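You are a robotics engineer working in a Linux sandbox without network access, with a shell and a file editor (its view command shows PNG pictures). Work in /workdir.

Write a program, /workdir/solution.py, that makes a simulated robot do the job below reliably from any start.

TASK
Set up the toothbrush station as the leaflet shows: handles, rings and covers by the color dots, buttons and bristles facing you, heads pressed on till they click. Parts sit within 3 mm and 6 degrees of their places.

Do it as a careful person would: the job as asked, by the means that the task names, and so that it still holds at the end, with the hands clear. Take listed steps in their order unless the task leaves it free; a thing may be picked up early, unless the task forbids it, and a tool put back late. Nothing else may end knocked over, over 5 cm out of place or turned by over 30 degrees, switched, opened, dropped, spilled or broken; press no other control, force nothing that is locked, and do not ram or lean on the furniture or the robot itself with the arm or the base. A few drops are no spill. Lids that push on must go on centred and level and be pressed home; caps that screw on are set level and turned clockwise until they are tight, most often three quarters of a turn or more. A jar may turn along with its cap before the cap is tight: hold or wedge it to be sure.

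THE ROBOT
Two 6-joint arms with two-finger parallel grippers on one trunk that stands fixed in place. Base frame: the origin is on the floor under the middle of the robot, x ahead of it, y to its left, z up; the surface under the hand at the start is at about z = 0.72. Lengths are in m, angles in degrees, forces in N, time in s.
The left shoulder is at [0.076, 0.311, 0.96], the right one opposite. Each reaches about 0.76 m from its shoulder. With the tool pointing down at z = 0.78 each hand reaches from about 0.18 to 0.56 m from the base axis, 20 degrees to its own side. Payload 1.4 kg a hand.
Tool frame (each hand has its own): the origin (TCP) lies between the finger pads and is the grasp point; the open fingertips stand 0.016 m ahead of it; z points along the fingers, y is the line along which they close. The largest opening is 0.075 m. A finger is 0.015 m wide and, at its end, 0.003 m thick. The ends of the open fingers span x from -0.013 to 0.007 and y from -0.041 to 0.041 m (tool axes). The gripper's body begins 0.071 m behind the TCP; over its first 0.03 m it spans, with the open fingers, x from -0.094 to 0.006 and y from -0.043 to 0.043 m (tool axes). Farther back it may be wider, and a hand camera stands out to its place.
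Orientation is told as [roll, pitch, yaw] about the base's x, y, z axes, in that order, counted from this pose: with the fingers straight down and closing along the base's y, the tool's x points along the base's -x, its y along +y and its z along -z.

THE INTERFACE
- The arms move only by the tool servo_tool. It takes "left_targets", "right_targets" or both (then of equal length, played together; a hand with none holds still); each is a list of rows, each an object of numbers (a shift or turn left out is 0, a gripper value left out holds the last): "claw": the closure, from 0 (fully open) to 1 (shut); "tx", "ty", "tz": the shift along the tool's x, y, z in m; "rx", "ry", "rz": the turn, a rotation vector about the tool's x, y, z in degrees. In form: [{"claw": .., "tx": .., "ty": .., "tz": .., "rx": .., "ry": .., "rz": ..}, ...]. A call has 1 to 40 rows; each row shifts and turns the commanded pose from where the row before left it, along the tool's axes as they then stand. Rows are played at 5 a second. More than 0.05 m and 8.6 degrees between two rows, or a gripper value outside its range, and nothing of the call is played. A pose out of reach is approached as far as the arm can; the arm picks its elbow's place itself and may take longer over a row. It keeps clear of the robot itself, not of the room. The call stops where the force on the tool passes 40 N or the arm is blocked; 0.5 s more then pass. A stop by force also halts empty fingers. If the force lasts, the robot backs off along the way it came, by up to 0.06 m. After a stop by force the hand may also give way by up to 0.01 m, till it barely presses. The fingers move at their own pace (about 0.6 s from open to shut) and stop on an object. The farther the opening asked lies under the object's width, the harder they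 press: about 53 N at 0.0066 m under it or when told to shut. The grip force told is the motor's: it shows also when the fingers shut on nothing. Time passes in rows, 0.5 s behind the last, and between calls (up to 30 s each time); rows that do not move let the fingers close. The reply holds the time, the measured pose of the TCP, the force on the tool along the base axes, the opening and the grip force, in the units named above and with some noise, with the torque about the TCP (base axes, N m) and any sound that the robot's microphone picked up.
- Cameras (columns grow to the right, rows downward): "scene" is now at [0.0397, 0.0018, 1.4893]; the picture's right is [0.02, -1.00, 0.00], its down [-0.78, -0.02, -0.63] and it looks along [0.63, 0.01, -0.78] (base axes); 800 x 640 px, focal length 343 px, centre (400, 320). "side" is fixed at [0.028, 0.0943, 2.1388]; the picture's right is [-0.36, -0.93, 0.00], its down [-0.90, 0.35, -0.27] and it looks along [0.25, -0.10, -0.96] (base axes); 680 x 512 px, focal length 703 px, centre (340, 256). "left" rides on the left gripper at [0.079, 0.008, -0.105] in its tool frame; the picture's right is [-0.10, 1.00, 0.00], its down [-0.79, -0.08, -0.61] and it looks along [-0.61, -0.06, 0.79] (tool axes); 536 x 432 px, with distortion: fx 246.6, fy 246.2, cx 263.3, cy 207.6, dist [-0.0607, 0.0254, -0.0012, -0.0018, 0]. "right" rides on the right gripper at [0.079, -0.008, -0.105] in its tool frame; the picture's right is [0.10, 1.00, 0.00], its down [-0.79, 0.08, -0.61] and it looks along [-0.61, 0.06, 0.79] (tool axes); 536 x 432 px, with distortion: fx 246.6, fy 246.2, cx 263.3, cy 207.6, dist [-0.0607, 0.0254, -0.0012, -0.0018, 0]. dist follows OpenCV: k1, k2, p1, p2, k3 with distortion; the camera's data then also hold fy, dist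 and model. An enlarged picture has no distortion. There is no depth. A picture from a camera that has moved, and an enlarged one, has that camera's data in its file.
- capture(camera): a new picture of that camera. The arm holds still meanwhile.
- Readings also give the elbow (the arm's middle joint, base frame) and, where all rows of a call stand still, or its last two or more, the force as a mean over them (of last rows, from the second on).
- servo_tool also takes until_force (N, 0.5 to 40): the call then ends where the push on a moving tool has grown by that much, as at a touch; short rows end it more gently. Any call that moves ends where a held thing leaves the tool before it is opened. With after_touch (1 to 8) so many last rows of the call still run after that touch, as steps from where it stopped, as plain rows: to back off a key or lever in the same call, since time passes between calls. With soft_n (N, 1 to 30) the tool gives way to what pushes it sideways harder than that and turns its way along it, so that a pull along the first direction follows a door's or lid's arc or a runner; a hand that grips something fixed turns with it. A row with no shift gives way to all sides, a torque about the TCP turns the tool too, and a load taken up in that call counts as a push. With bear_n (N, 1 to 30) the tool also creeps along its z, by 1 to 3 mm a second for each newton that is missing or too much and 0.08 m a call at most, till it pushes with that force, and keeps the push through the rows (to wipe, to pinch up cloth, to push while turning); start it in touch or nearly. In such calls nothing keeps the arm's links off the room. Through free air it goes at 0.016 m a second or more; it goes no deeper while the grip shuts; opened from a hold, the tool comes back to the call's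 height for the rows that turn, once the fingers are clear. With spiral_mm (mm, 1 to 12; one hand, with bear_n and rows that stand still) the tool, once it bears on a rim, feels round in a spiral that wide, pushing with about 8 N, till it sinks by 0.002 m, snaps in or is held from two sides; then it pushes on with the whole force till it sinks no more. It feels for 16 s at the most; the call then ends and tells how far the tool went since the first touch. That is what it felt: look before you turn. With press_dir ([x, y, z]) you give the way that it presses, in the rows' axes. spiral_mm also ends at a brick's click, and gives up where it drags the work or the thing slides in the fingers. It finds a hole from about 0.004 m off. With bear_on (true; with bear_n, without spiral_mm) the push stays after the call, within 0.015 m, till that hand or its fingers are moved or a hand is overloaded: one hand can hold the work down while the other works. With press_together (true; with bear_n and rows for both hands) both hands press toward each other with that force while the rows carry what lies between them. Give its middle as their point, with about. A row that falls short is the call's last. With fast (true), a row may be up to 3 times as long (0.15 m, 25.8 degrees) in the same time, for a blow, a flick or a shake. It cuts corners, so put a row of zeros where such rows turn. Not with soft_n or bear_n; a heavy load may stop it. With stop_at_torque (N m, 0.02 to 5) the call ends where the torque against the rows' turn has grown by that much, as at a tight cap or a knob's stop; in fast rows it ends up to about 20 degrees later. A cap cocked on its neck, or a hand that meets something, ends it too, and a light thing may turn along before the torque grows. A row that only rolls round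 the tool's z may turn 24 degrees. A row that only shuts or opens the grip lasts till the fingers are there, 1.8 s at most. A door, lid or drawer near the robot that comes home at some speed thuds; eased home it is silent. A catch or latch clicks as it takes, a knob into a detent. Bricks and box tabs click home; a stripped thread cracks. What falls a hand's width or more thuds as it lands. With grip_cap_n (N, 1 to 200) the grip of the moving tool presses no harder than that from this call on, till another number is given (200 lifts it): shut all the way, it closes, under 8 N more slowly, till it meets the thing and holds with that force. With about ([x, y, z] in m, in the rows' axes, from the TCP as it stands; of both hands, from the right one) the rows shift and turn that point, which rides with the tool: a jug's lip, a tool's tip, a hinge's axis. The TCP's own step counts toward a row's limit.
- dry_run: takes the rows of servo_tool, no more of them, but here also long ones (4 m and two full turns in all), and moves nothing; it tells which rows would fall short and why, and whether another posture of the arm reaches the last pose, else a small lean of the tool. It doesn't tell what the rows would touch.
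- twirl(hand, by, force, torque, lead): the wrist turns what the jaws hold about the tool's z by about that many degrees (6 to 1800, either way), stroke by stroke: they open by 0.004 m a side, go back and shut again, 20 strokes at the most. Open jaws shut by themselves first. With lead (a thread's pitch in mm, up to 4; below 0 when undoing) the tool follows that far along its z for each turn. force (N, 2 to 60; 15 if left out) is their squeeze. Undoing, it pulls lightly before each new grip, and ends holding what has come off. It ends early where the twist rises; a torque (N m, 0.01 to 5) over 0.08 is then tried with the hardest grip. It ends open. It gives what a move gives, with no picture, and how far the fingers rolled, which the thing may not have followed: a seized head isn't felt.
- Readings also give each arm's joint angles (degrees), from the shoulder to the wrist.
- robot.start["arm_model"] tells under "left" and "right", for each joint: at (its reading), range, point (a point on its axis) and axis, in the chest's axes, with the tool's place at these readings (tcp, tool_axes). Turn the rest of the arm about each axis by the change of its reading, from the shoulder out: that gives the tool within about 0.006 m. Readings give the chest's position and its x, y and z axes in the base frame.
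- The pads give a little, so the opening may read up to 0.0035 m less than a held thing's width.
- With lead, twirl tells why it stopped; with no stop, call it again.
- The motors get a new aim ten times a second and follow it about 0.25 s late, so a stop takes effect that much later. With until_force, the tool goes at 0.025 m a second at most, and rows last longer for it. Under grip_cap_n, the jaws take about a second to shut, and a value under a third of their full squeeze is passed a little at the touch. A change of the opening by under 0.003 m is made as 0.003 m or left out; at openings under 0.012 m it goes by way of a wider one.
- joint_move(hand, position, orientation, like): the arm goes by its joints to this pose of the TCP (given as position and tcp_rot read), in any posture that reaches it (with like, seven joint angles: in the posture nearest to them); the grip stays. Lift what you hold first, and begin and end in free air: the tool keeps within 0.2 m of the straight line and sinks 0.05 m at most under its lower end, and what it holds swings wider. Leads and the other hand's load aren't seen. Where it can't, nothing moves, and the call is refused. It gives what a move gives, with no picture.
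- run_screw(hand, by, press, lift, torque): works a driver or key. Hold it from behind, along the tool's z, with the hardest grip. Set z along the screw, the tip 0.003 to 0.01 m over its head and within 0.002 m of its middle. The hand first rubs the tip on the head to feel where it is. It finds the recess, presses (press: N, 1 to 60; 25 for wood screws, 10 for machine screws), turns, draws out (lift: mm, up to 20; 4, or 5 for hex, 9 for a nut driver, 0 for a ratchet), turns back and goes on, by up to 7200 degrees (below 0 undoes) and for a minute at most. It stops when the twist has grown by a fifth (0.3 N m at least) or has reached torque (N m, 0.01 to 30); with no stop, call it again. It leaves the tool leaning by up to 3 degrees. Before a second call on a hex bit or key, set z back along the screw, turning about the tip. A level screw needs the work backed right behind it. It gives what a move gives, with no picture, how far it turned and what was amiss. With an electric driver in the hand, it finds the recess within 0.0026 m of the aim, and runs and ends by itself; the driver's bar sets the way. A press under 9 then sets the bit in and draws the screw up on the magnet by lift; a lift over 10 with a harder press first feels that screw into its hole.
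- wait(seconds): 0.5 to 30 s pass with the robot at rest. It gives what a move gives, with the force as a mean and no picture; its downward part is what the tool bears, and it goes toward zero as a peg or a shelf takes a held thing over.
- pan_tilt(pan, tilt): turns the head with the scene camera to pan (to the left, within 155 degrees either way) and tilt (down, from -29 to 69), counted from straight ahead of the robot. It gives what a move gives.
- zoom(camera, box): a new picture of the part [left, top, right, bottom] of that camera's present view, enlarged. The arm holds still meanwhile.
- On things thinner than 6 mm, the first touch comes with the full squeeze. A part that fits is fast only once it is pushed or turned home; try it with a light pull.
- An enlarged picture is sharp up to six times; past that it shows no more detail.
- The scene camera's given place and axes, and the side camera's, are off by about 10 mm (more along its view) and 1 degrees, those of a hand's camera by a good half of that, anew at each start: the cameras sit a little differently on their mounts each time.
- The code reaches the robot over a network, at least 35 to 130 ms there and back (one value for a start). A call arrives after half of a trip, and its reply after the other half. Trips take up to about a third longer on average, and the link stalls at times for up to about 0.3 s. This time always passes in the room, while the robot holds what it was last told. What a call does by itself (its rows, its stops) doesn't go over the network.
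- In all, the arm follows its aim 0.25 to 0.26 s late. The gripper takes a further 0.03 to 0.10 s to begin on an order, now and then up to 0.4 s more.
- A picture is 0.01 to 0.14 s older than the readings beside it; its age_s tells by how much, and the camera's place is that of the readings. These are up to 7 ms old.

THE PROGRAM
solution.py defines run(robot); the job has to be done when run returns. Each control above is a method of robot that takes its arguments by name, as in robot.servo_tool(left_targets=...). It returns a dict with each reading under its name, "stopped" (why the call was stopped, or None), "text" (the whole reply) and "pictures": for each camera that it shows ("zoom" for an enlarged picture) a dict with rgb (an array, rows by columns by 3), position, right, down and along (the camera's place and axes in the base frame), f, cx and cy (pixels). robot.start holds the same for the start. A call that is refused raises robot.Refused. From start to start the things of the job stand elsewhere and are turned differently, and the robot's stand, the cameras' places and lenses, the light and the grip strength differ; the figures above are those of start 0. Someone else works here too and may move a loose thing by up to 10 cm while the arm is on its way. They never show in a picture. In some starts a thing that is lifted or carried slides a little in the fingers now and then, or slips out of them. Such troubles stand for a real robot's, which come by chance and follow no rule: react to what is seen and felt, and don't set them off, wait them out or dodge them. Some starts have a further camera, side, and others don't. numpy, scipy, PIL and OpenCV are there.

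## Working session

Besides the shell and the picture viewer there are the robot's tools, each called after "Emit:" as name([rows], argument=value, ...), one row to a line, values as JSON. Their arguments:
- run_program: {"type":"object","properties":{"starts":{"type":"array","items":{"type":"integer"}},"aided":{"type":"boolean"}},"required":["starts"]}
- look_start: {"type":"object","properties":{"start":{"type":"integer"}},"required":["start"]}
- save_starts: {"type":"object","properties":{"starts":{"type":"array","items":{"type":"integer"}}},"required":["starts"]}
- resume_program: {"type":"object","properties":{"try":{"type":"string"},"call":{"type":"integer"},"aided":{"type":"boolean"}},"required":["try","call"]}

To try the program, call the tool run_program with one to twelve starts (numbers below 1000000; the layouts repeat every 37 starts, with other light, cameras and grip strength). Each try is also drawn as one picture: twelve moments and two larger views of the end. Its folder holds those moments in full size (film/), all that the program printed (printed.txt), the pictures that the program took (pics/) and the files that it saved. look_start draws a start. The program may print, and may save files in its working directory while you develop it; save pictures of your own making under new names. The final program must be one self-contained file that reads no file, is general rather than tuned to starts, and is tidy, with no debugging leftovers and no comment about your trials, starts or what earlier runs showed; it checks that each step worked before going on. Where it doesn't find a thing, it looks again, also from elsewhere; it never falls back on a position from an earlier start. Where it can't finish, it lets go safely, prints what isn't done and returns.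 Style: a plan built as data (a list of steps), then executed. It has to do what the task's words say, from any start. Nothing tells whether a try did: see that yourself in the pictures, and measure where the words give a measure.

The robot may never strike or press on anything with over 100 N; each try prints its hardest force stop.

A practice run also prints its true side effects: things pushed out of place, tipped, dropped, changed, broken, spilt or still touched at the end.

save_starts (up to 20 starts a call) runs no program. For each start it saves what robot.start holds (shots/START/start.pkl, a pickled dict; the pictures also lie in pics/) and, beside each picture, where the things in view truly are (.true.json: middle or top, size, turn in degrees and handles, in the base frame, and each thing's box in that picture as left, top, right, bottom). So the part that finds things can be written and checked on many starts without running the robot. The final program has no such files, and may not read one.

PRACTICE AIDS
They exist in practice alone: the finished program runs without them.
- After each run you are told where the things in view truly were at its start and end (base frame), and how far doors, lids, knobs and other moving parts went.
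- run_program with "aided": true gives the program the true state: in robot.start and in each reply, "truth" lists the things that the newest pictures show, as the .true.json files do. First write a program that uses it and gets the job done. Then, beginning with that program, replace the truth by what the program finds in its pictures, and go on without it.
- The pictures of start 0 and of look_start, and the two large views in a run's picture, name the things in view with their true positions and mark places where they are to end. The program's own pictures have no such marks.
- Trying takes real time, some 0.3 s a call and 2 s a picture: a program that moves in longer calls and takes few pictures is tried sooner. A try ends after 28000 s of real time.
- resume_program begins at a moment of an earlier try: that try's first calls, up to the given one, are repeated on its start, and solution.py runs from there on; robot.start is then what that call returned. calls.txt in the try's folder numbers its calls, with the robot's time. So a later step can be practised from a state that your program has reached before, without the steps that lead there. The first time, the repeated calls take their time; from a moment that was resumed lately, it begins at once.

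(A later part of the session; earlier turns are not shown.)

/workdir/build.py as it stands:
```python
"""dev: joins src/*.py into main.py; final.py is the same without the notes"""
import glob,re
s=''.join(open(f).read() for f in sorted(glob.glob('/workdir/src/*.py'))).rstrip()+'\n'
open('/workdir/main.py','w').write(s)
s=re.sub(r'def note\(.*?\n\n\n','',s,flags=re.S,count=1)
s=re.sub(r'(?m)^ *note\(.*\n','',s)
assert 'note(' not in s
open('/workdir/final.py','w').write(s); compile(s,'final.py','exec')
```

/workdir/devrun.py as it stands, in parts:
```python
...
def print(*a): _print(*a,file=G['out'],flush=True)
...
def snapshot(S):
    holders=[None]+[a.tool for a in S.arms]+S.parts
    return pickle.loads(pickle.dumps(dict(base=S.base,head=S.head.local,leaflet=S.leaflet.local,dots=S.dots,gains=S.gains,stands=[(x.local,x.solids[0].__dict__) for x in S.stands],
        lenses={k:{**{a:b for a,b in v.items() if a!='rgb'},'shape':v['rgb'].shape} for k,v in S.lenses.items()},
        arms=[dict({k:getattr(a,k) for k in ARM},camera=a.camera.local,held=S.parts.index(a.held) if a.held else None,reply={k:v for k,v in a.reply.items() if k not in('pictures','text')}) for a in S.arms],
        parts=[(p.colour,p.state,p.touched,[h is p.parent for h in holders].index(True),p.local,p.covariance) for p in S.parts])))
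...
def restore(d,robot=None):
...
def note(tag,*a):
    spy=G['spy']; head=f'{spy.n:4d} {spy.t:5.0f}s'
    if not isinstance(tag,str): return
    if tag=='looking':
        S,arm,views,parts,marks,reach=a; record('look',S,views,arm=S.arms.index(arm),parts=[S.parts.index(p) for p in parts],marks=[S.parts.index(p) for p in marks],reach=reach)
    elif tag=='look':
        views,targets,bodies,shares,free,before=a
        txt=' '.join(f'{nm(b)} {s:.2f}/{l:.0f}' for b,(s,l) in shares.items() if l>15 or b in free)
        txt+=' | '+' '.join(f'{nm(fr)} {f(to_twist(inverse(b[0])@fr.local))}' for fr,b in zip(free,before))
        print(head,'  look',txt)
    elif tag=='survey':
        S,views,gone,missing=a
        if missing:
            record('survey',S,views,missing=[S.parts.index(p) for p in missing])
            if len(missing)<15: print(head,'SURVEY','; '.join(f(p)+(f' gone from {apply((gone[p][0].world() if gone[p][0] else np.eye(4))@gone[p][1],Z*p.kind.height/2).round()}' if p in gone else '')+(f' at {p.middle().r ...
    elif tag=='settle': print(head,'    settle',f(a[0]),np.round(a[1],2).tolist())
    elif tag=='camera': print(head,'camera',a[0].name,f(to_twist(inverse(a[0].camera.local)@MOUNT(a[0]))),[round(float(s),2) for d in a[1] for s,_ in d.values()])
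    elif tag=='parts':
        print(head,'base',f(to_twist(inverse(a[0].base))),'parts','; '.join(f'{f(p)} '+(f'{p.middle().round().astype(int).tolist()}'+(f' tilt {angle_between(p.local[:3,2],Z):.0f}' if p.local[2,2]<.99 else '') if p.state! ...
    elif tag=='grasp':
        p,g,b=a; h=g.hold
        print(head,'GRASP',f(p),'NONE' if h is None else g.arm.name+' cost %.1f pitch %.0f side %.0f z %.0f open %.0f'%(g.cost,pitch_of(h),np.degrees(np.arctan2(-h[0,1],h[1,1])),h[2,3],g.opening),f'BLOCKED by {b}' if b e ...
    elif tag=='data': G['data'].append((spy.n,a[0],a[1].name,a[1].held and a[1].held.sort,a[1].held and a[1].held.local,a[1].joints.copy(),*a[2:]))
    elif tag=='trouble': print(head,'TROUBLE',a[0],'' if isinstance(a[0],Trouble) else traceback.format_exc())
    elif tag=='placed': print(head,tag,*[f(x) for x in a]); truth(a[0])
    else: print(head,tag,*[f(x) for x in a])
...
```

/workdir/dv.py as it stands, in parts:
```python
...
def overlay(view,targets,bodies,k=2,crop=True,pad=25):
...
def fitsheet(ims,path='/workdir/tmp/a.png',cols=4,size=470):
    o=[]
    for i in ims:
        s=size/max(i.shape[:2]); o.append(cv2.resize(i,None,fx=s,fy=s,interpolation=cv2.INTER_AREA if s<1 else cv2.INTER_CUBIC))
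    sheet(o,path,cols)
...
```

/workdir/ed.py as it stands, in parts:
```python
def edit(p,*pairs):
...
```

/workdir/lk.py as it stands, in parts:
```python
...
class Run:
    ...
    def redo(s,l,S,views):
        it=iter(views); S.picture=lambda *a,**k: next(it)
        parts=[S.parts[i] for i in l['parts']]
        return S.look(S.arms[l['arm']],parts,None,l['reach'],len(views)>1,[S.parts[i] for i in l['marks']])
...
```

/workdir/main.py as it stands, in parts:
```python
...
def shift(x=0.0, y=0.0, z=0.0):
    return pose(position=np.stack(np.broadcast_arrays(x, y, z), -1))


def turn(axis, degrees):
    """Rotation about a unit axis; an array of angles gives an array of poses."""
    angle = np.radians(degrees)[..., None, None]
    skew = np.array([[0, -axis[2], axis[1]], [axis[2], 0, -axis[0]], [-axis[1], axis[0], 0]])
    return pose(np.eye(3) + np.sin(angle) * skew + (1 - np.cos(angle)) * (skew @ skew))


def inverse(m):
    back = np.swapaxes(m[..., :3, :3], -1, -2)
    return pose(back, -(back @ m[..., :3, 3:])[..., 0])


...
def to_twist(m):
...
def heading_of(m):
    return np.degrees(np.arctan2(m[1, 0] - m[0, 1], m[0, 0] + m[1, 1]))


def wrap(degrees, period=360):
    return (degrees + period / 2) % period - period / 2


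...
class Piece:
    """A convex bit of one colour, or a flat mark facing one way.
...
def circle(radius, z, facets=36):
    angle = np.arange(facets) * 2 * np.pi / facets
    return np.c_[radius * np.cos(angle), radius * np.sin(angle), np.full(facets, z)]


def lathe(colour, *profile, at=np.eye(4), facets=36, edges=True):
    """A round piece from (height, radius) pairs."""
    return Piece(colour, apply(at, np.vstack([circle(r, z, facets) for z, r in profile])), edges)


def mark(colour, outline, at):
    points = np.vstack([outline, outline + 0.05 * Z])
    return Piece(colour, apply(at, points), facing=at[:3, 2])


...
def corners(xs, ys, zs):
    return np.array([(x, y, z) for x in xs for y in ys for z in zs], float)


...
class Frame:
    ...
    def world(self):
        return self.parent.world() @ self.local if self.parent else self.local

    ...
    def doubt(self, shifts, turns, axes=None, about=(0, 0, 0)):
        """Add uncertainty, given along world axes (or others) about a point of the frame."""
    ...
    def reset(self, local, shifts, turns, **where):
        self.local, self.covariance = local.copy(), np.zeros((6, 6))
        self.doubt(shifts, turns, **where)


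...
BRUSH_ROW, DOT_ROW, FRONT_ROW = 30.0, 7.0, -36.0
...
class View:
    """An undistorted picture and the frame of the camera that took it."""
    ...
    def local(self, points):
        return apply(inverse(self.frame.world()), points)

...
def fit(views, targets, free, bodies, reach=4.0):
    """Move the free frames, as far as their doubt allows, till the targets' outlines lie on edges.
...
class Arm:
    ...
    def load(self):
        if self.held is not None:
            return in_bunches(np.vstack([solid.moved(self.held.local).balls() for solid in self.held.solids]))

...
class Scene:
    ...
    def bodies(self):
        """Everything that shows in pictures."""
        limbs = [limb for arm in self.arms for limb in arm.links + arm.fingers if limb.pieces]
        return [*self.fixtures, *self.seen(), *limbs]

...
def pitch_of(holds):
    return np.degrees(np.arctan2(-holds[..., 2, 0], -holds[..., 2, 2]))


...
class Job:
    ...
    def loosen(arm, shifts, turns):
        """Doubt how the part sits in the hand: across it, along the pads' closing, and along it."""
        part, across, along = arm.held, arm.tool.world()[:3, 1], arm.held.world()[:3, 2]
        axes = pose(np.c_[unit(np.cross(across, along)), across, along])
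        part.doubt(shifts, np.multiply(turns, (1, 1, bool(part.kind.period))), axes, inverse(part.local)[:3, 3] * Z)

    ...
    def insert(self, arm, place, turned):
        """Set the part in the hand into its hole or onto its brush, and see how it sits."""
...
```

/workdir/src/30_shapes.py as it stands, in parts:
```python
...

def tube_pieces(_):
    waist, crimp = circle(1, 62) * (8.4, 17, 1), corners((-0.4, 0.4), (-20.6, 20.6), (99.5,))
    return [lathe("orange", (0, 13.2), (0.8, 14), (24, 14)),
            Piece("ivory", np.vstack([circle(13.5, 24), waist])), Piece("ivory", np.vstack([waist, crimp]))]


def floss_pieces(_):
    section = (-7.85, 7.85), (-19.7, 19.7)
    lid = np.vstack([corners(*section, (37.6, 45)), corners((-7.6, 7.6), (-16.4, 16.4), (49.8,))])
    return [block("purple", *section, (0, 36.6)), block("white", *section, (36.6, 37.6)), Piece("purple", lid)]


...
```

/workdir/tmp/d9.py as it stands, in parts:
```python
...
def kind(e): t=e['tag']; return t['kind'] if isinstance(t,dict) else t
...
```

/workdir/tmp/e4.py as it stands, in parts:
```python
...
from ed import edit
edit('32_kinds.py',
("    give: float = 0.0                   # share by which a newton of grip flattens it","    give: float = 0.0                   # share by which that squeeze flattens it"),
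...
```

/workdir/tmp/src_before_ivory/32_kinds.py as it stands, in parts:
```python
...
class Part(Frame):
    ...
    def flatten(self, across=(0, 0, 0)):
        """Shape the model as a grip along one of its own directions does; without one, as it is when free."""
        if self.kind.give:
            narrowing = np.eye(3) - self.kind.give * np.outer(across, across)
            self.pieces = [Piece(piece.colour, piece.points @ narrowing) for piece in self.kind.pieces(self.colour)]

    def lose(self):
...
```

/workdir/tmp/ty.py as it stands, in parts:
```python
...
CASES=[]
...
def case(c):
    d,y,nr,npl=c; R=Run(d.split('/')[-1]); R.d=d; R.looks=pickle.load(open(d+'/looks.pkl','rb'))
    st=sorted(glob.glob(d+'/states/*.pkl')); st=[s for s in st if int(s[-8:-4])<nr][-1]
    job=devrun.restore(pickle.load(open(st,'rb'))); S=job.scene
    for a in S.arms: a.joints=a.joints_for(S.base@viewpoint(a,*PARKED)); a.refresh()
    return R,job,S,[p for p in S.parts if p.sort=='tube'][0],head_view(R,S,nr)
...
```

View /workdir/tmp/a.png

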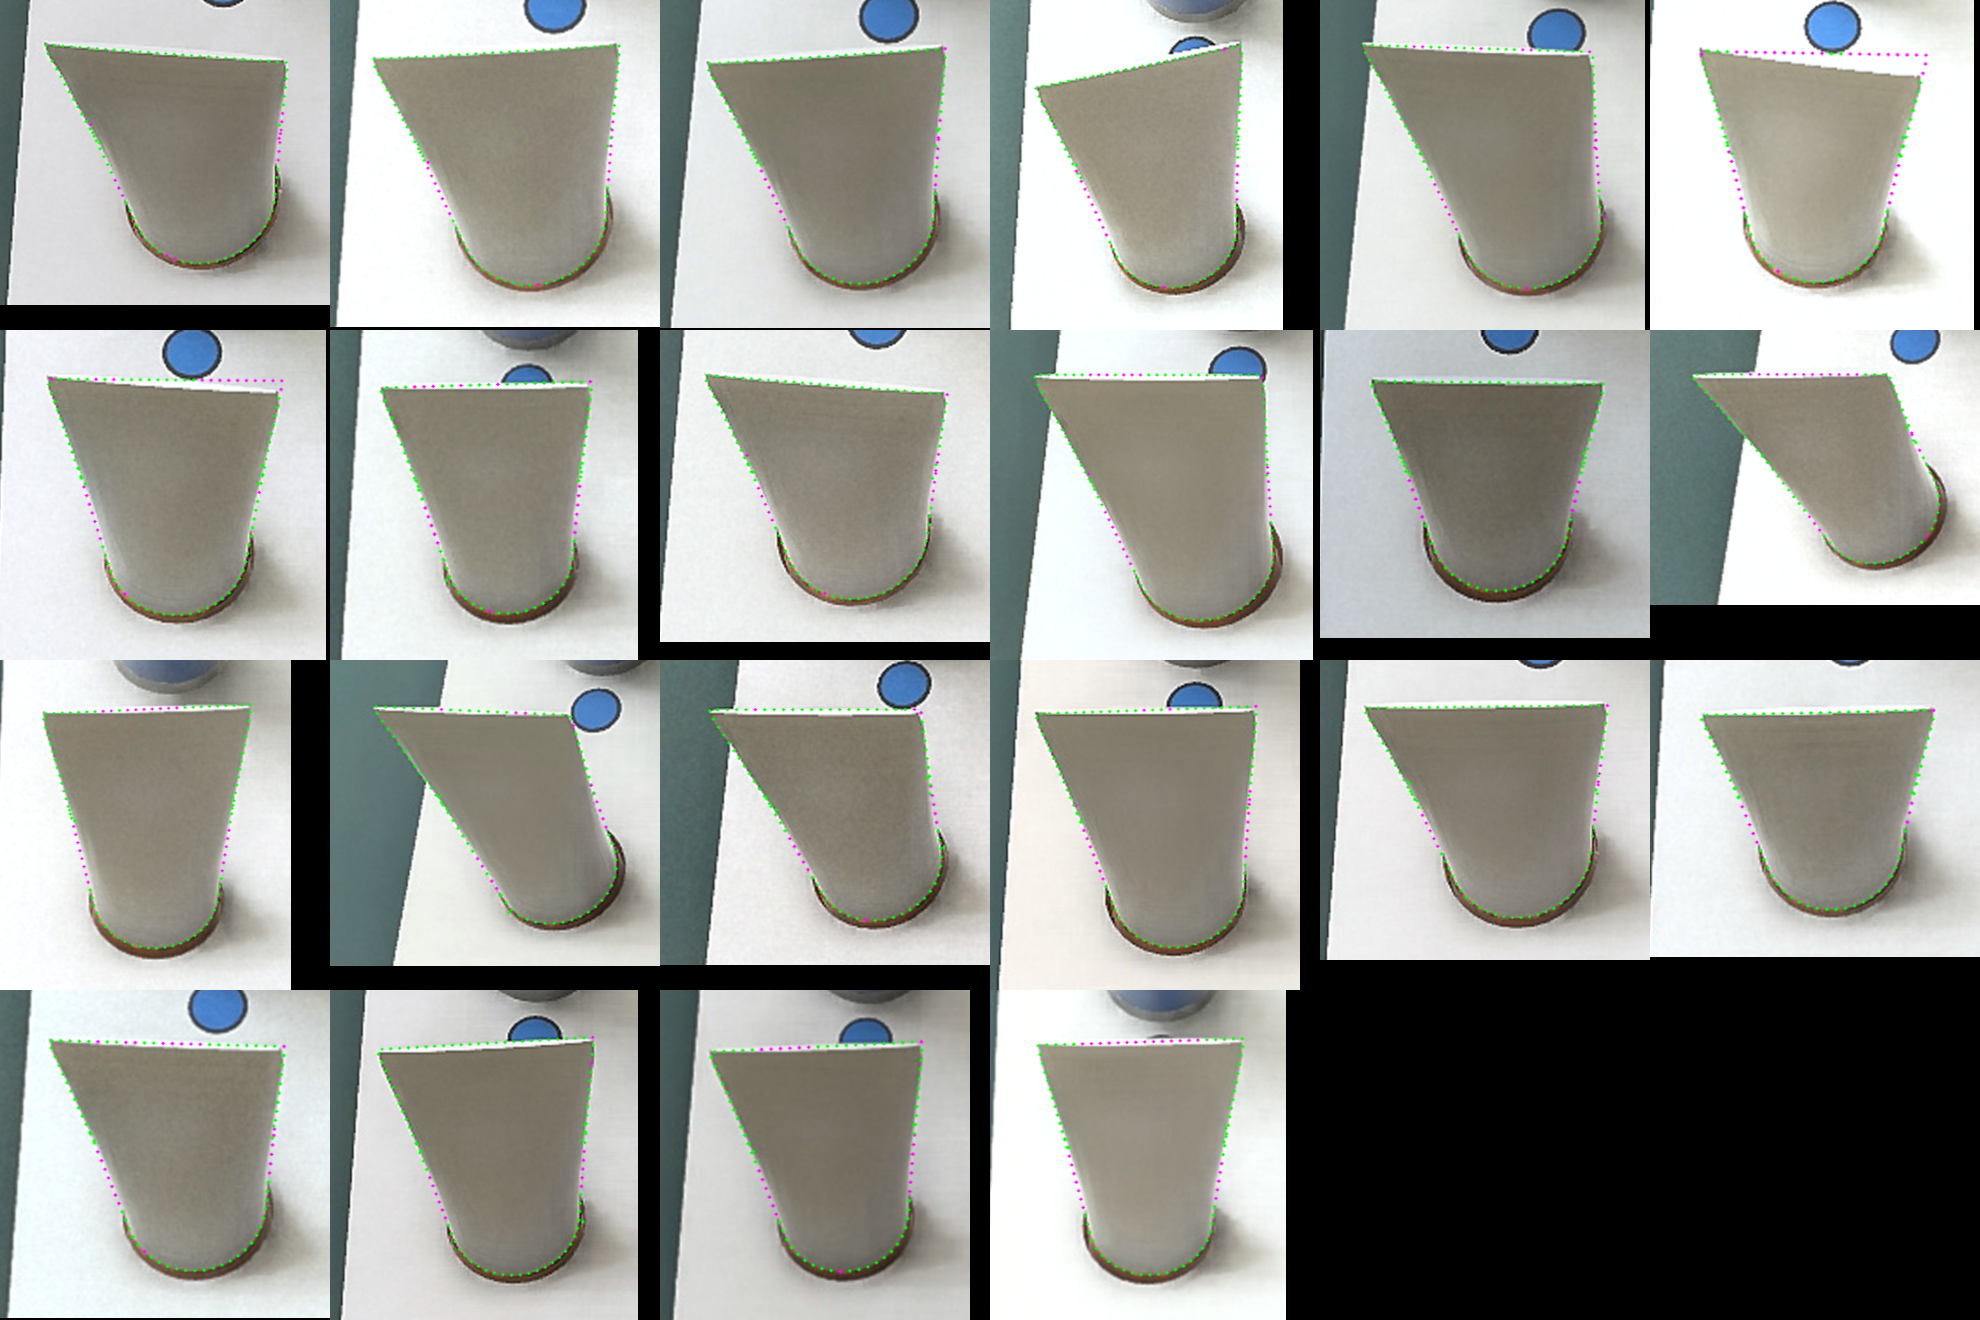

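```bash
cd /workdir && cat > tmp/ty3.py <<'E'
import sys; sys.path.insert(0,'/workdir/tmp')
from ty import *
import pickle,os
if os.path.exists('tmp/tycases.pkl'): D=pickle.load(open('tmp/tycases.pkl','rb'))
else:
    D=[]
    for c in CASES:
        R,job,S,p,v=case(c); D.append((c,devrun.snapshot(S),v.image.astype(np.float16),v.focal,v.centre))
    pickle.dump(D,open('tmp/tycases.pkl','wb'))
L=[]
for c,st,im,f,ce in D:
    S=devrun.restore(st).scene; p=[p for p in S.parts if p.sort=='tube'][0]; L.append((c,S,p,View(im.astype(np.float32),f,ce,S.head)))
def pieces(t,h,w=20.6,ell=True,wa=(8.4,17)):
    waist=circle(1,62)*(*wa,1); crimp=circle(1,h)*(t,w,1) if ell else corners((-t,t),(-w,w),(h,))
    return [lathe("orange", (0, 13.2), (0.8, 14), (24, 14)),Piece("ivory", np.vstack([circle(13.5, 24), waist])), Piece("ivory", np.vstack([waist, crimp])),mark("white",crimp,np.eye(4))]
def test(P,starts=(0,),show=False):
    E=[];SH=[];ims=[];T=[]
    for c,S,p,v in L:
        p.pieces=P; home=shift(FRONT_ROW,95,-22); out=[]
        for y in starts:
            p.reset(home@turn(Z,y),0.3,0.7); p.doubt((1.5, 1.5, 1), (4, 4, 6), about=Z * p.kind.height / 2)
            out.append((fit([v],[p],[p],S.bodies(),5)[p][0],p.local))
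        share,p.local=max(out,key=lambda o:o[0]); t=to_twist(inverse(home)@p.local); E.append(t[5]-c[1]); SH.append(share); T.append(t)
        if show: ims.append(overlay(v,[p],S.bodies(),crop=True,pad=25))
    if show: fitsheet(ims,cols=6,size=330)
    print('share %.3f err mean %.2f sd %.2f max %.1f'%(np.mean(SH),np.mean(E),np.std(E),np.abs(E).max()),np.mean(T,0).round(2),np.round(E,1).tolist() if show else '')
if __name__=='__main__':
    for ell in (True,False):
      for t in (0.8,1.1,1.5):
        for h in (99.5,100.5):
            print(ell,t,h,end=' '); test(pieces(t,h,ell=ell))
E
python tmp/ty3.py; grep -rh -A12 -i '"name": ".*tube' shots/0/pics/000_scene.true.json | head -30
```

```text
True 0.8 99.5 share 0.846 err mean 0.07 sd 0.34 max 0.7 [-0.01  0.11 -0.03  0.12 -0.21  0.39] 
True 0.8 100.5 share 0.845 err mean 0.12 sd 0.33 max 0.8 [ 0.2   0.17 -0.05  0.23 -0.59  0.44] 
True 1.1 99.5 share 0.832 err mean 0.10 sd 0.36 max 1.0 [-0.13  0.06  0.01  0.03  0.01  0.42] 
True 1.1 100.5 share 0.829 err mean 0.16 sd 0.39 max 1.1 [ 0.08  0.14 -0.02  0.17 -0.37  0.48] 
True 1.5 99.5 share 0.791 err mean -0.05 sd 0.90 max 3.1 [-0.27  0.02  0.03 -0.06  0.28  0.27] 
True 1.5 100.5 share 0.788 err mean 0.02 sd 1.03 max 4.3 [-0.07  0.09 -0.01  0.06 -0.08  0.34] 
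False 0.8 99.5 share 0.853 err mean -0.12 sd 0.68 max 1.7 [-0.04  0.16 -0.03  0.2  -0.15  0.2 ] 
False 0.8 100.5 share 0.850 err mean -0.09 sd 0.66 max 1.5 [ 0.18  0.22 -0.06  0.33 -0.53  0.23] 
False 1.1 99.5 share 0.837 err mean -0.26 sd 0.88 max 2.6 [-0.16  0.13 -0.01  0.16  0.07  0.06] 
False 1.1 100.5 share 0.826 err mean -0.24 sd 0.90 max 2.6 [ 0.07  0.2  -0.05  0.29 -0.31  0.08] 
False 1.5 99.5 share 0.821 err mean -0.49 sd 1.57 max 4.8 [-0.3   0.09  0.01  0.08  0.34 -0.17] 
False 1.5 100.5 share 0.829 err mean -0.19 sd 1.36 max 5.9 [-0.12  0.16 -0.02  0.2   0.02  0.13] 
{"time_s": 0.0, "things": [{"name": "blue toothbrush handle", "centre": [0.4, -0.294, 0.745], "size": [0.026, 0.026, 0.147], "yaw": -90.0, "tilt": 90, "foot_top_z": [0.731, 0.759], "box": [521, 380, 543, 441]}, {"name": "blue name ring", "centre": [0.579, 0.16, 0.743], "size": [0.02, 0.02, 0.006], "yaw": -90.0, "tilt": 0, "foot_top_z": [0.74, 0.746], "box": [344, 339, 351, 346]}, {"name": "blue bristle cover", "centre": [0.572, -0.335, 0.747], "size": [0.025, 0.025, 0.031], "yaw": 139.0, "tilt": 0, "foot_top_z": [0.732, 0.763], "box": [525, 341, 538, 355]}, {"name": "green toothbrush handle", "centre": [0.401, 0.321, 0.745], "size": [0.026, 0.026, 0.147], "yaw": -90.0, "tilt": 90, "foot_top_z": [0.731, 0.759], "box": [257, 374, 280, 433]}, {"name": "green name ring", "centre": [0.579, -0.252, 0.743], "size": [0.02, 0.02, 0.006], "yaw": -90.0, "tilt": 0, "foot_top_z": [0.74, 0.746], "box": [496, 343, 504, 350]}, {"name": "green bristle cover", "centre": [0.532, 0.291, 0.747], "size": [0.025, 0.025, 0.031], "yaw": 0.0, "tilt": 0, "foot_top_z": [0.732, 0.763], "box": [289, 348, 301, 362]}, {"name": "pink toothbrush handle", "centre": [0.401, 0.256, 0.745], "size": [0.026, 0.026, 0.147], "yaw": -90.0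, "tilt": 90, "foot_top_z": [0.731, 0.759], "box": [285, 375, 306, 434]}, {"name": "pink name ring", "centre": [0.579, -0.2, 0.743], "size": [0.02, 0.02, 0.006], "yaw": -90.0, "tilt": 0, "foot_top_z": [0.74, 0.746], "box": [476, 342, 484, 349]}, {"name": "pink bristle cover", "centre": [0.572, 0.325, 0.747], "size": [0.025, 0.025, 0.031], "yaw": -90.0, "tilt": 0, "foot_top_z": [0.732, 0.763], "box": [280, 336, 292, 349]}, {"name": "yellow toothbrush handle", "centre": [0.4, -0.36, 0.745], "size": [0.026, 0.026, 0.147], "yaw": -90.0, "tilt": 90, "foot_top_z": [0.732, 0.758], "box": [548, 381, 573, 442]}, {"name": "yellow name ring", "centre": [0.579, 0.212, 0.743], "size": [0.02, 0.02, 0.006], "yaw": -90.0, "tilt": 0, "foot_top_z": [0.74, 0.746], "box": [325, 339, 332, 346]}, {"name": "yellow bristle cover", "centre": [0.517, -0.315, 0.747], "size": [0.025, 0.025, 0.031], "yaw": -90.0, "tilt": 0, "foot_top_z": [0.732, 0.763], "box": [522, 359, 535, 373]}, {"name": "small toothpaste tube", "centre": [0.346, 0.191, 0.781], "size": [0.041, 0.028, 0.099], "yaw": -169.0, "tilt": 0, "foot_top_z": [0.732, 0.831], "box": [313, 401, 328, 433]}, {"name": "purple floss case", "centre": [0.531, -0.022, 0.757], "size": [0.04, 0.016, 0.05], "yaw": -96.0, "tilt": 0, "foot_top_z": [0.732, 0.782], "box": [406, 348, 423, 365]}, {"name": "red sand timer", "centre": [0.383, -0.213, 0.767], "size": [0.02, 0.02, 0.07], "yaw": -122.0, "tilt": 0, "foot_top_z": [0.732, 0.802], "box": [491, 399, 506, 420]}, {"name": "teal rinse cup", "centre": [0.578, -0.133, 0.756], "size": [0.04, 0.04, 0.048], "yaw": -176.0, "tilt": 0, "foot_top_z": [0.732, 0.78], "box": [449, 331, 465, 353]}]}
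```

```bash
cd /workdir && python - <<'E'
from ed import edit
edit('30_shapes.py',(('def tube_pieces','def floss_pieces'),'''def tube_pieces(_):
    waist, crimp = circle(1, 62) * (8.4, 17, 1), circle(1, 99.5) * (0.9, 20.6, 1)
    return [lathe("orange", (0, 13.2), (0.8, 14), (24, 14)), Piece("ivory", np.vstack([circle(13.5, 24), waist])),
            Piece("ivory", np.vstack([waist, crimp])), mark("white", crimp, np.eye(4))]


'''))
edit('32_kinds.py',('''            self.pieces = [Piece(piece.colour, piece.points @ narrowing) for piece in self.kind.pieces(self.colour)]
''','''            self.pieces = [Piece(piece.colour, piece.points @ narrowing, facing=piece.facing)
                           for piece in self.kind.pieces(self.colour)]
'''))
E
grep -n "def floss_pieces" -B8 src/30_shapes.py; python build.py; cat > tmp/ty4.py <<'E'
import sys; sys.path.insert(0,'/workdir/tmp')
from ty import *
ims=[];E=[]
for c in CASES:
    d,y,nr,npl=c; R=Run(d.split('/')[-1]); R.d=d; R.looks=pickle.load(open(d+'/looks.pkl','rb'))
    S=devrun.restore(R.looks[0]['state']).scene; it=[p.sort for p in S.parts].index('tube')
    Ls=[l for l in R.looks if l['kind']=='look' and l['parts'][0]==it and l['n']<=npl]
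    k=max(i for i,l in enumerate(Ls[:-1]) if l['state']['parts'][it][1]!='held')
    Ls=Ls[k-1:]; out=[]; carry=None
    for l in Ls:
        job,S,views=R.load(l); p=S.parts[it]; arm=S.arms[l['arm']]; held=p.state=='held'
        old=wrap(heading_of(p.world()),180)
        if held and carry is not None:
            slip=(l['reach']-3)/2
            p.local,p.covariance=carry; p.flatten(p.local[1,:3]); job.loosen(arm,np.multiply(slip,(1,.3,1)),np.multiply(slip,(.4,2,.7)))
        r=R.redo(l,S,views)
        if held: carry=p.local,p.covariance
        out.append('%s%.0f>%.1f(%.2f)'%('h' if held else '',old,wrap(heading_of(p.world()),180),r))
        if held: last=wrap(heading_of(p.world()),180); keep=[overlay(v,[p],S.bodies(),crop=True,pad=25) for v in views]; h=inverse(p.local)
    E.append((last-y,wrap(heading_of(p.world()),180)-y)); ims+=keep
    print(d[-11:],'true',y,'pitch %.0f side %.0f z %.0f'%(pitch_of(h),np.degrees(np.arctan2(-h[0,1],h[1,1])),h[2,3]),' '.join(out[:3]+out[-3:]))
print(np.mean(E,0),np.std(E,0))
fitsheet(ims[:32],cols=8,size=245)
E
python tmp/ty4.py
```

```text
50-
51-
52-def tube_pieces(_):
53-    waist, crimp = circle(1, 62) * (8.4, 17, 1), circle(1, 99.5) * (0.9, 20.6, 1)
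54-    return [lathe("orange", (0, 13.2), (0.8, 14), (24, 14)), Piece("ivory", np.vstack([circle(13.5, 24), waist])),
55-            Piece("ivory", np.vstack([waist, crimp])), mark("white", crimp, np.eye(4))]
56-
57-
58:def floss_pieces(_):
/018_start1 true -4.0 pitch 10 side -88 z 53 -59>-58.7(0.62) -58>-58.4(0.74) h-59>-60.2(0.81) h-0>2.2(0.89) h-0>2.2(0.87) -0>-0.9(0.76)
/018_start2 true 4.0 pitch 10 side -90 z 62 -62>-60.9(0.72) -61>-60.6(0.83) h-61>-61.6(0.87) h0>0.1(0.83) h0>0.2(0.82) 0>0.2(0.70)
/018_start3 true 5.0 pitch 20 side -88 z 54 36>36.3(0.72) 36>36.2(0.81) h36>35.1(0.87) h1>4.0(0.88) h1>4.0(0.80) 1>2.7(0.75)
/018_start4 true 13.0 pitch 32 side 169 z 64 3>9.3(0.69) 3>3.4(0.67) h3>7.4(0.72) h0>7.4(0.69) h-0>11.2(0.83) -0>11.5(0.74)
/018_start6 true -3.0 pitch 31 side 179 z 52 78>78.3(0.80) 78>78.3(0.87) h78>78.7(0.65) h-1>1.6(0.81) h-1>1.3(0.76) -0>-2.5(0.79)
/018_start7 true -7.0 pitch 19 side -84 z 52 -15>-14.8(0.68) -1>-6.2(0.78) h-6>-4.9(0.75) h1>-1.6(0.80) h1>-1.7(0.70) 1>-0.8(0.73)
019_start11 true -5.0 pitch 65 side 96 z 56 4>4.3(0.65) 4>4.2(0.60) h4>2.0(0.81) h0>-2.5(0.79) h0>-2.7(0.76) -0>-4.6(0.75)
019_start37 true 0.0 pitch 30 side 179 z 53 -79>-79.1(0.83) -80>-79.4(0.87) h-79>-77.4(0.86) h1>0.5(0.98) h1>0.5(0.94) 1>-0.1(0.79)
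019_start38 true -4.0 pitch 9 side -87 z 62 -58>-58.3(0.65) -58>-58.1(0.68) h-58>-60.8(0.85) h-1>2.1(0.90) h-1>1.9(0.85) -1>-1.6(0.71)
/019_start9 true 1.0 pitch 30 side 3 z 51 40>40.1(0.89) 40>40.1(0.81) h40>37.4(0.80) h-1>-2.3(0.90) h-1>-2.3(0.84) -1>0.3(0.81)
024_start10 true -1.0 pitch 64 side -90 z 56 3>3.0(0.58) 4>3.7(0.61) h4>5.8(0.66) h0>-0.8(0.78) h0>-0.8(0.75) -0>-0.9(0.71)
024_start12 true 0.0 pitch 30 side -178 z 59 45>45.3(0.82) 46>45.6(0.82) h46>44.8(0.76) h-0>-2.7(0.78) h-0>-2.6(0.79) 0>0.8(0.85)
024_start13 true 2.0 pitch 30 side -2 z 53 -74>-74.2(0.82) -74>-73.9(0.85) h-74>-73.3(0.94) h1>0.4(0.96) h1>0.5(0.89) 1>1.8(0.77)
024_start14 true -1.0 pitch 29 side 180 z 52 -89>-89.3(0.85) -89>-89.1(0.81) h-89>-88.8(0.81) h-0>0.0(0.76) h-0>-0.1(0.75) -0>-1.5(0.81)
/024_start5 true -1.0 pitch 39 side -90 z 56 -45>-45.4(0.65) -51>-51.0(0.78) h-51>-51.6(0.74) h-0>-0.5(0.85) h-0>-0.5(0.78) 0>-0.7(0.76)
/024_start8 true 0.0 pitch 30 side -3 z 54 38>37.9(0.87) 38>38.0(0.84) h38>40.1(0.79) h0>3.4(0.92) h-0>3.5(0.79) 0>0.6(0.78)
026_start15 true 1.0 pitch 54 side -85 z 48 -74>-74.3(0.88) -74>-74.2(0.79) h-74>-81.0(0.70) h0>-3.6(0.80) h0>-3.6(0.78) 0>1.1(0.77)
026_start16 true 2.0 pitch 65 side -91 z 56 3>3.2(0.54) 1>2.9(0.72) h3>-2.7(0.81) h1>2.3(0.82) h1>2.4(0.79) 2>2.3(0.74)
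026_start17 true -2.0 pitch 28 side 89 z 54 -46>-44.5(0.75) -44>-43.7(0.80) h-44>-42.8(0.75) h-0>0.1(0.90) h-0>0.2(0.81) -0>-1.0(0.79)
026_start18 true 4.0 pitch 19 side -88 z 60 24>23.8(0.67) 21>20.2(0.79) h20>19.9(0.69) h1>0.4(0.86) h1>0.4(0.83) 1>0.5(0.74)
026_start19 true 2.0 pitch 31 side -179 z 52 17>17.6(0.80) 17>17.3(0.80) h17>15.9(0.76) h0>-1.4(0.97) h-0>-1.3(0.94) -0>1.4(0.78)
026_start50 true 1.0 pitch 41 side -177 z 52 15>15.2(0.87) 15>15.0(0.87) h15>13.1(0.94) h0>-1.5(0.96) h-0>-1.4(0.90) -0>-0.0(0.82)
[0.19 0.08] [3.26 2.06]
```

View /workdir/tmp/a.png

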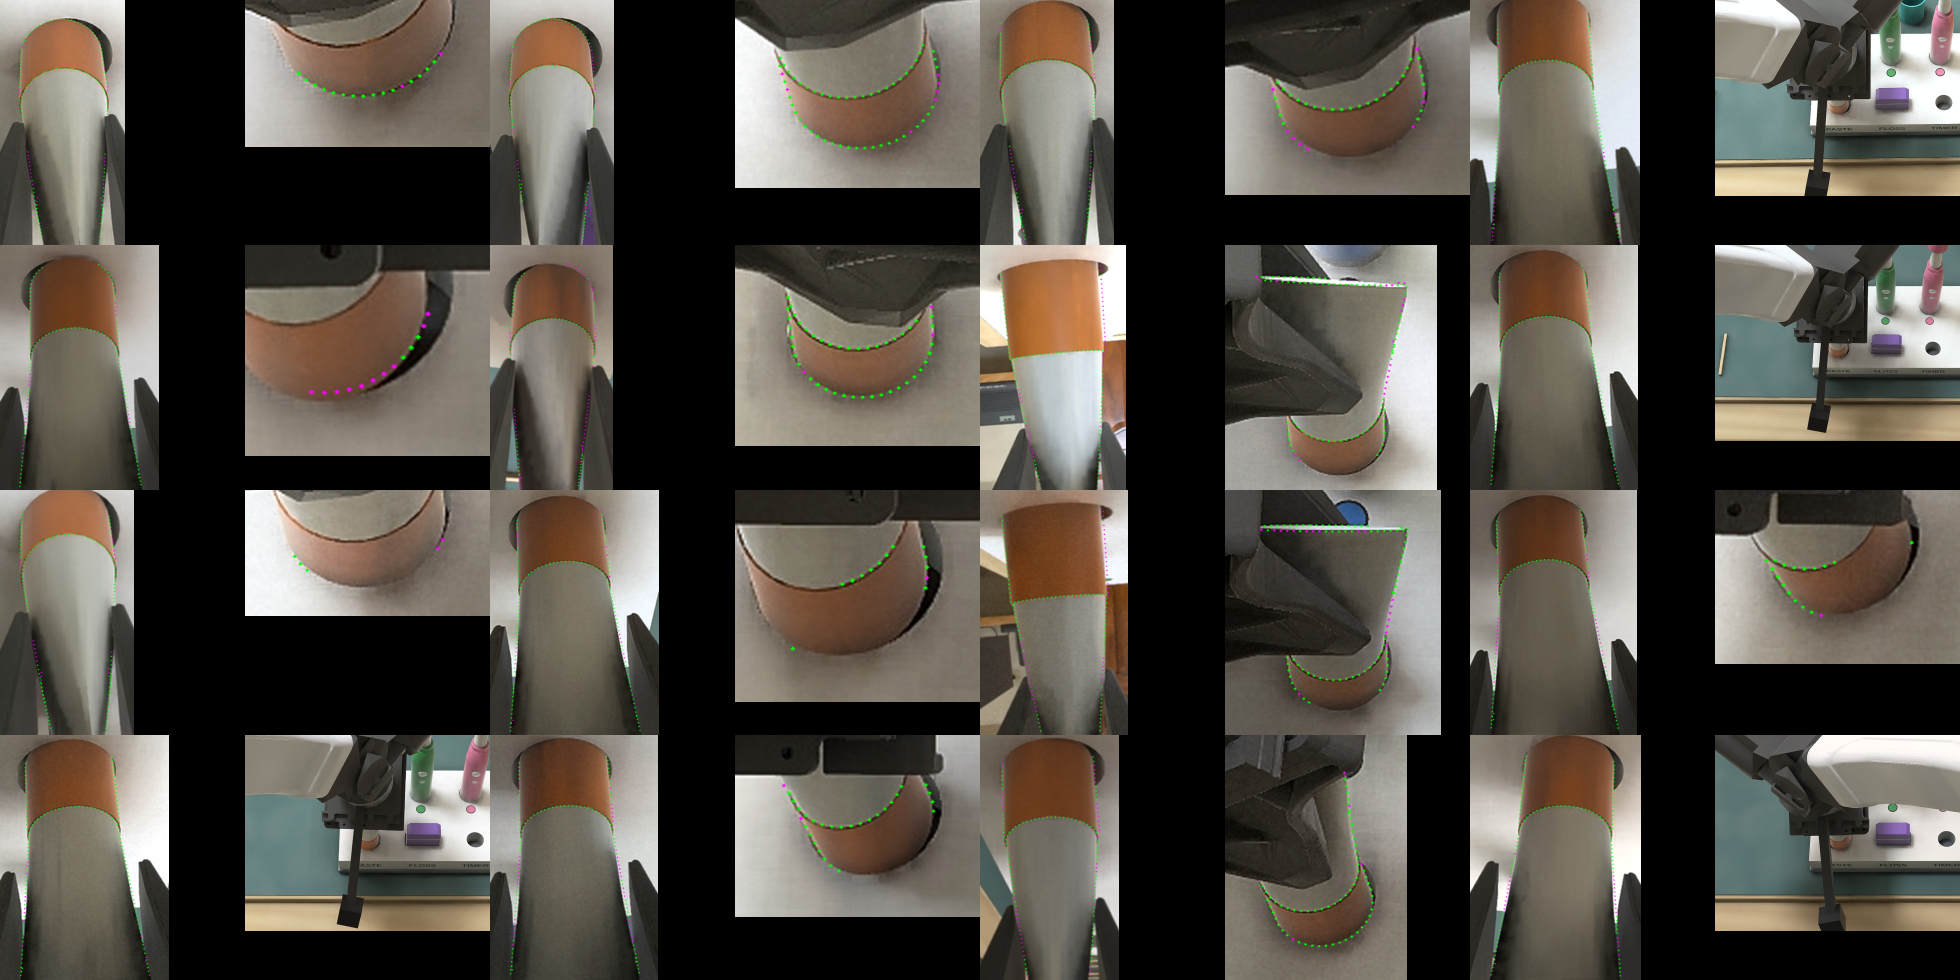

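```bash
cd /workdir && cat > tmp/ty5.py <<'E'
import sys; sys.path.insert(0,'/workdir/tmp')
from ty import *
for c in CASES:
    d,y,nr,npl=c; R=Run(d.split('/')[-1]); R.d=d; R.looks=pickle.load(open(d+'/looks.pkl','rb'))
    S=devrun.restore(R.looks[0]['state']).scene; it=[p.sort for p in S.parts].index('tube')
    Ls=[l for l in R.looks if l['kind']=='look' and l['parts'][0]==it and l['n']<=npl]
    k=max(i for i,l in enumerate(Ls[:-1]) if l['state']['parts'][it][1]!='held')
    Ls=Ls[k-1:]; out=[]
    for l in Ls:
        S=devrun.restore(l['state']).scene; p=S.parts[it]; t=l['truth'].get('small toothpaste tube')
        if p.state=='held': h=inverse(p.local)
        if not t or t['n']<l['n']-2: out.append('?'); continue
        true=wrap(t['yaw']+90+heading_of(S.base),180)
        out.append('%s%.1f'%('h' if p.state=='held' else '',wrap(true-heading_of(p.world()),180)))
    print(d[-11:],'final',y,'pitch %.0f side %.0f z %.0f'%(pitch_of(h),np.degrees(np.arctan2(-h[0,1],h[1,1])),h[2,3]),'true-believed:',' '.join(out))
E
python tmp/ty5.py
```

```text
/018_start1 final -4.0 pitch 12 side -86 z 54 true-believed: -7.2 -7.5 h-7.1 h-2.3 h-2.3 h-2.5 h-2.5 h-2.5 -3.3
/018_start2 final 4.0 pitch 12 side -90 z 62 true-believed: 4.7 3.9 h3.8 h2.1 h3.6 h4.0 h4.0 4.1
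/018_start3 final 5.0 pitch 20 side -85 z 54 true-believed: 0.4 0.4 h0.5 h5.3 h4.7 h4.9 h4.9 5.0
/018_start4 final 13.0 pitch 32 side -180 z 62 true-believed: 7.0 6.9 h7.0 h8.1 h8.0 h7.4 h7.0 h7.2 h7.6 12.3
/018_start6 final -3.0 pitch 31 side -178 z 51 true-believed: -0.4 -0.4 h-0.5 h-0.1 h0.3 h1.5 h2.0 -2.7
/018_start7 final -7.0 pitch 18 side -87 z 51 true-believed: 0.8 -13.0 h-8.4 h-8.5 h-6.1 h-6.1 -7.0
019_start11 final -5.0 pitch 65 side 93 z 55 true-believed: -7.5 -7.4 h-7.3 h-8.5 h-5.2 h-5.3 h-5.1 -4.7
019_start37 final 0.0 pitch 30 side 179 z 53 true-believed: 1.2 1.7 h1.3 h0.2 h0.8 h0.9 h1.1 h0.3 0.3
019_start38 final -4.0 pitch 10 side -84 z 62 true-believed: -7.7 -7.4 h-8.4 h-3.2 h-1.8 h-2.4 -2.5
/019_start9 final 1.0 pitch 30 side 2 z 51 true-believed: 0.7 0.5 h0.4 h0.5 h1.2 h1.6 2.8
024_start10 final -1.0 pitch 65 side -91 z 56 true-believed: -0.3 -1.2 h-1.4 h-3.4 h-1.1 h-1.3 h-1.3 -1.0
024_start12 final 0.0 pitch 30 side 179 z 59 true-believed: -0.6 -0.7 h-0.8 h-0.4 h-2.0 h-2.1 h-2.1 -0.2
024_start13 final 2.0 pitch 31 side -3 z 52 true-believed: 2.9 2.5 h2.5 h1.7 h1.6 h0.8 h0.7 0.7
024_start14 final -1.0 pitch 30 side -180 z 52 true-believed: -0.1 -0.2 h-0.2 h-0.5 h-0.3 h-0.1 0.1
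/024_start5 final -1.0 pitch 39 side -91 z 56 true-believed: -7.3 -1.7 h-1.8 h-0.7 h-1.7 h-1.3 h-1.6 -1.9
/024_start8 final 0.0 pitch 31 side 0 z 53 true-believed: 0.6 0.5 h0.6 h1.4 h1.3 h0.3 h0.6 0.4
026_start15 final 1.0 pitch 54 side -89 z 48 true-believed: 0.8 0.9 h0.6 h-1.5 h1.0 h1.3 h1.4 1.5
026_start16 final 2.0 pitch 65 side -90 z 56 true-believed: -0.5 2.0 h-0.1 h3.9 h2.1 h2.1 h1.4 0.6
026_start17 final -2.0 pitch 30 side 89 z 54 true-believed: 2.0 -0.3 h0.7 h-0.7 h-0.5 h-0.9 -0.9
026_start18 final 4.0 pitch 20 side -88 z 61 true-believed: -0.8 2.0 h2.6 h3.5 h3.2 h3.2 3.1
026_start19 final 2.0 pitch 30 side 179 z 51 true-believed: 3.7 3.2 h3.2 h2.9 h2.8 h2.5 h2.6 2.7
026_start50 final 1.0 pitch 42 side -178 z 51 true-believed: -0.4 -0.6 h-0.5 h0.8 h0.6 h0.9 0.7
```

```bash
cd /workdir && cat tmp/fs.py; cat > tmp/ty6.py <<'E'
import sys; sys.path.insert(0,'/workdir/tmp')
from ty import *
ims=[];E=[]
for c in CASES:
    d,y,nr,npl=c; R=Run(d.split('/')[-1]); R.d=d; R.looks=pickle.load(open(d+'/looks.pkl','rb'))
    S=devrun.restore(R.looks[0]['state']).scene; it=[p.sort for p in S.parts].index('tube')
    Ls=[l for l in R.looks if l['kind']=='look' and l['parts'][0]==it and l['n']<=npl]
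    k=max(i for i,l in enumerate(Ls[:-1]) if l['state']['parts'][it][1]!='held')
    out=[];e=[]
    for l in Ls[k-1:k+1]:
        job,S,views=R.load(l); p=S.parts[it]; t=l['truth'].get('small toothpaste tube')
        true=wrap(t['yaw']+90+heading_of(S.base),180); b=wrap(true-heading_of(p.world()),180); sd=p.covariance[5,5]**.5
        p.doubt(0,(0,0,5)); r=R.redo(l,S,views); e.append(wrap(true-heading_of(p.world()),180))
        out.append('%.1f(sd %.1f)>%.1f(sd %.1f, %.2f)'%(b,sd,e[-1],p.covariance[5,5]**.5,r))
        ims.append(overlay(views[0],[p],S.bodies(),crop=True,pad=25))
    E.append(e); print(d[-11:],' '.join(out))
print(np.mean(E,0),np.std(E,0)); fitsheet(ims[:32],cols=8,size=245)
E
python tmp/ty6.py
```

```text
"""redo first surveys against the truth"""
import sys,os,time; sys.path.insert(0,'/workdir')
from lk import *
import main as m
from devrun import f
m.note=lambda *a:0
for d in sorted(sum([glob.glob(f'/workdir/runs/{p}*') for p in sys.argv[1:]],[])):
    if not os.path.exists(d+'/looks.pkl'): continue
    R=Run(d.split('/')[-1]+'/'); R.d=d; R.looks=pickle.load(open(d+'/looks.pkl','rb')); l=R.looks[0]; job,S,views=R.load(l); t0=time.time()
    for p in S.parts: p.lose()
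    S.survey(views); out=[]
    for p in S.parts:
        if p.state=='unseen': out.append(f(p)+' UNSEEN'); continue
        T=[t for n,t in l['truth'].items() if p.sort in n and (p.colour or '') in n and p.sort!='head']
        if not T: continue
        c=apply(inverse(S.base),p.middle()); t=T[0]; e=c-np.array(t['centre'])*1e3
        tilt=angle_between(p.local[:3,2],Z); dy=wrap(heading_of(p.local)-t['yaw']-90,180) if p.kind.period==180 and tilt<20 else 0
        if p.sort!='handle' and (norm(e[:2])>14 or abs(tilt-t['tilt'])>8 or abs(dy)>8): out.append(f'{f(p)} {e.round()} tilt {tilt:.0f}/{t["tilt"]} dy {dy:.0f}')
    print(d.split('/')[-1],'%.0fs'%(time.time()-t0),out,flush=True)
/018_start1 -7.2(sd 1.1)>-6.8(sd 0.6, 0.62) -7.5(sd 0.6)>-7.9(sd 0.8, 0.73)
/018_start2 4.7(sd 1.2)>3.4(sd 0.7, 0.68) 3.9(sd 0.8)>3.4(sd 0.6, 0.82)
/018_start3 0.4(sd 0.5)>-0.5(sd 0.6, 0.75) 0.4(sd 0.5)>0.0(sd 0.6, 0.80)
/018_start4 7.0(sd 1.0)>0.0(sd 0.8, 0.68) 6.9(sd 0.9)>1.3(sd 1.7, 0.76)
/018_start6 -0.4(sd 0.4)>-0.8(sd 0.8, 0.80) -0.4(sd 0.5)>-2.1(sd 2.1, 0.88)
/018_start7 0.8(sd 0.4)>-1.3(sd 0.7, 0.65) -13.0(sd 0.8)>-2.6(sd 1.3, 0.86)
019_start11 -7.5(sd 0.8)>-7.0(sd 1.3, 0.68) -7.4(sd 0.6)>-6.9(sd 1.1, 0.60)
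019_start37 1.2(sd 1.5)>0.6(sd 0.7, 0.82) 1.7(sd 1.0)>0.4(sd 1.9, 0.85)
019_start38 -7.7(sd 1.2)>-6.6(sd 0.7, 0.64) -7.4(sd 0.7)>-8.1(sd 0.6, 0.67)
/019_start9 0.7(sd 0.4)>-0.2(sd 0.6, 0.88) 0.5(sd 0.4)>-2.2(sd 2.0, 0.82)
024_start10 -0.3(sd 0.8)>-0.0(sd 1.2, 0.56) -1.2(sd 2.2)>-1.3(sd 0.9, 0.63)
024_start12 -0.6(sd 0.7)>-0.1(sd 0.8, 0.81) -0.7(sd 0.6)>-0.8(sd 2.4, 0.81)
024_start13 2.9(sd 1.0)>-0.2(sd 1.0, 0.83) 2.5(sd 0.9)>3.0(sd 2.8, 0.85)
024_start14 -0.1(sd 0.5)>-0.3(sd 0.7, 0.86) -0.2(sd 0.5)>-2.0(sd 2.5, 0.88)
/024_start5 -7.3(sd 0.7)>-3.2(sd 0.8, 0.69) -1.7(sd 1.0)>-1.3(sd 0.9, 0.78)
/024_start8 0.6(sd 0.4)>0.2(sd 0.7, 0.87) 0.5(sd 0.4)>-0.2(sd 2.2, 0.84)
026_start15 0.8(sd 0.6)>2.4(sd 1.5, 0.81) 0.9(sd 0.6)>0.1(sd 0.8, 0.78)
026_start16 -0.5(sd 0.9)>0.9(sd 1.3, 0.64) 2.0(sd 1.6)>-0.3(sd 1.0, 0.66)
026_start17 2.0(sd 2.1)>0.4(sd 0.6, 0.74) -0.3(sd 0.7)>0.3(sd 1.7, 0.77)
026_start18 -0.8(sd 0.7)>-1.6(sd 0.8, 0.63) 2.0(sd 2.2)>3.0(sd 0.9, 0.80)
026_start19 3.7(sd 1.1)>1.6(sd 1.0, 0.80) 3.2(sd 0.8)>5.6(sd 2.7, 0.77)
026_start50 -0.4(sd 1.2)>-0.7(sd 1.5, 0.87) -0.6(sd 0.9)>1.4(sd 1.5, 0.87)
[-0.9  -0.78] [2.68 3.38]
```

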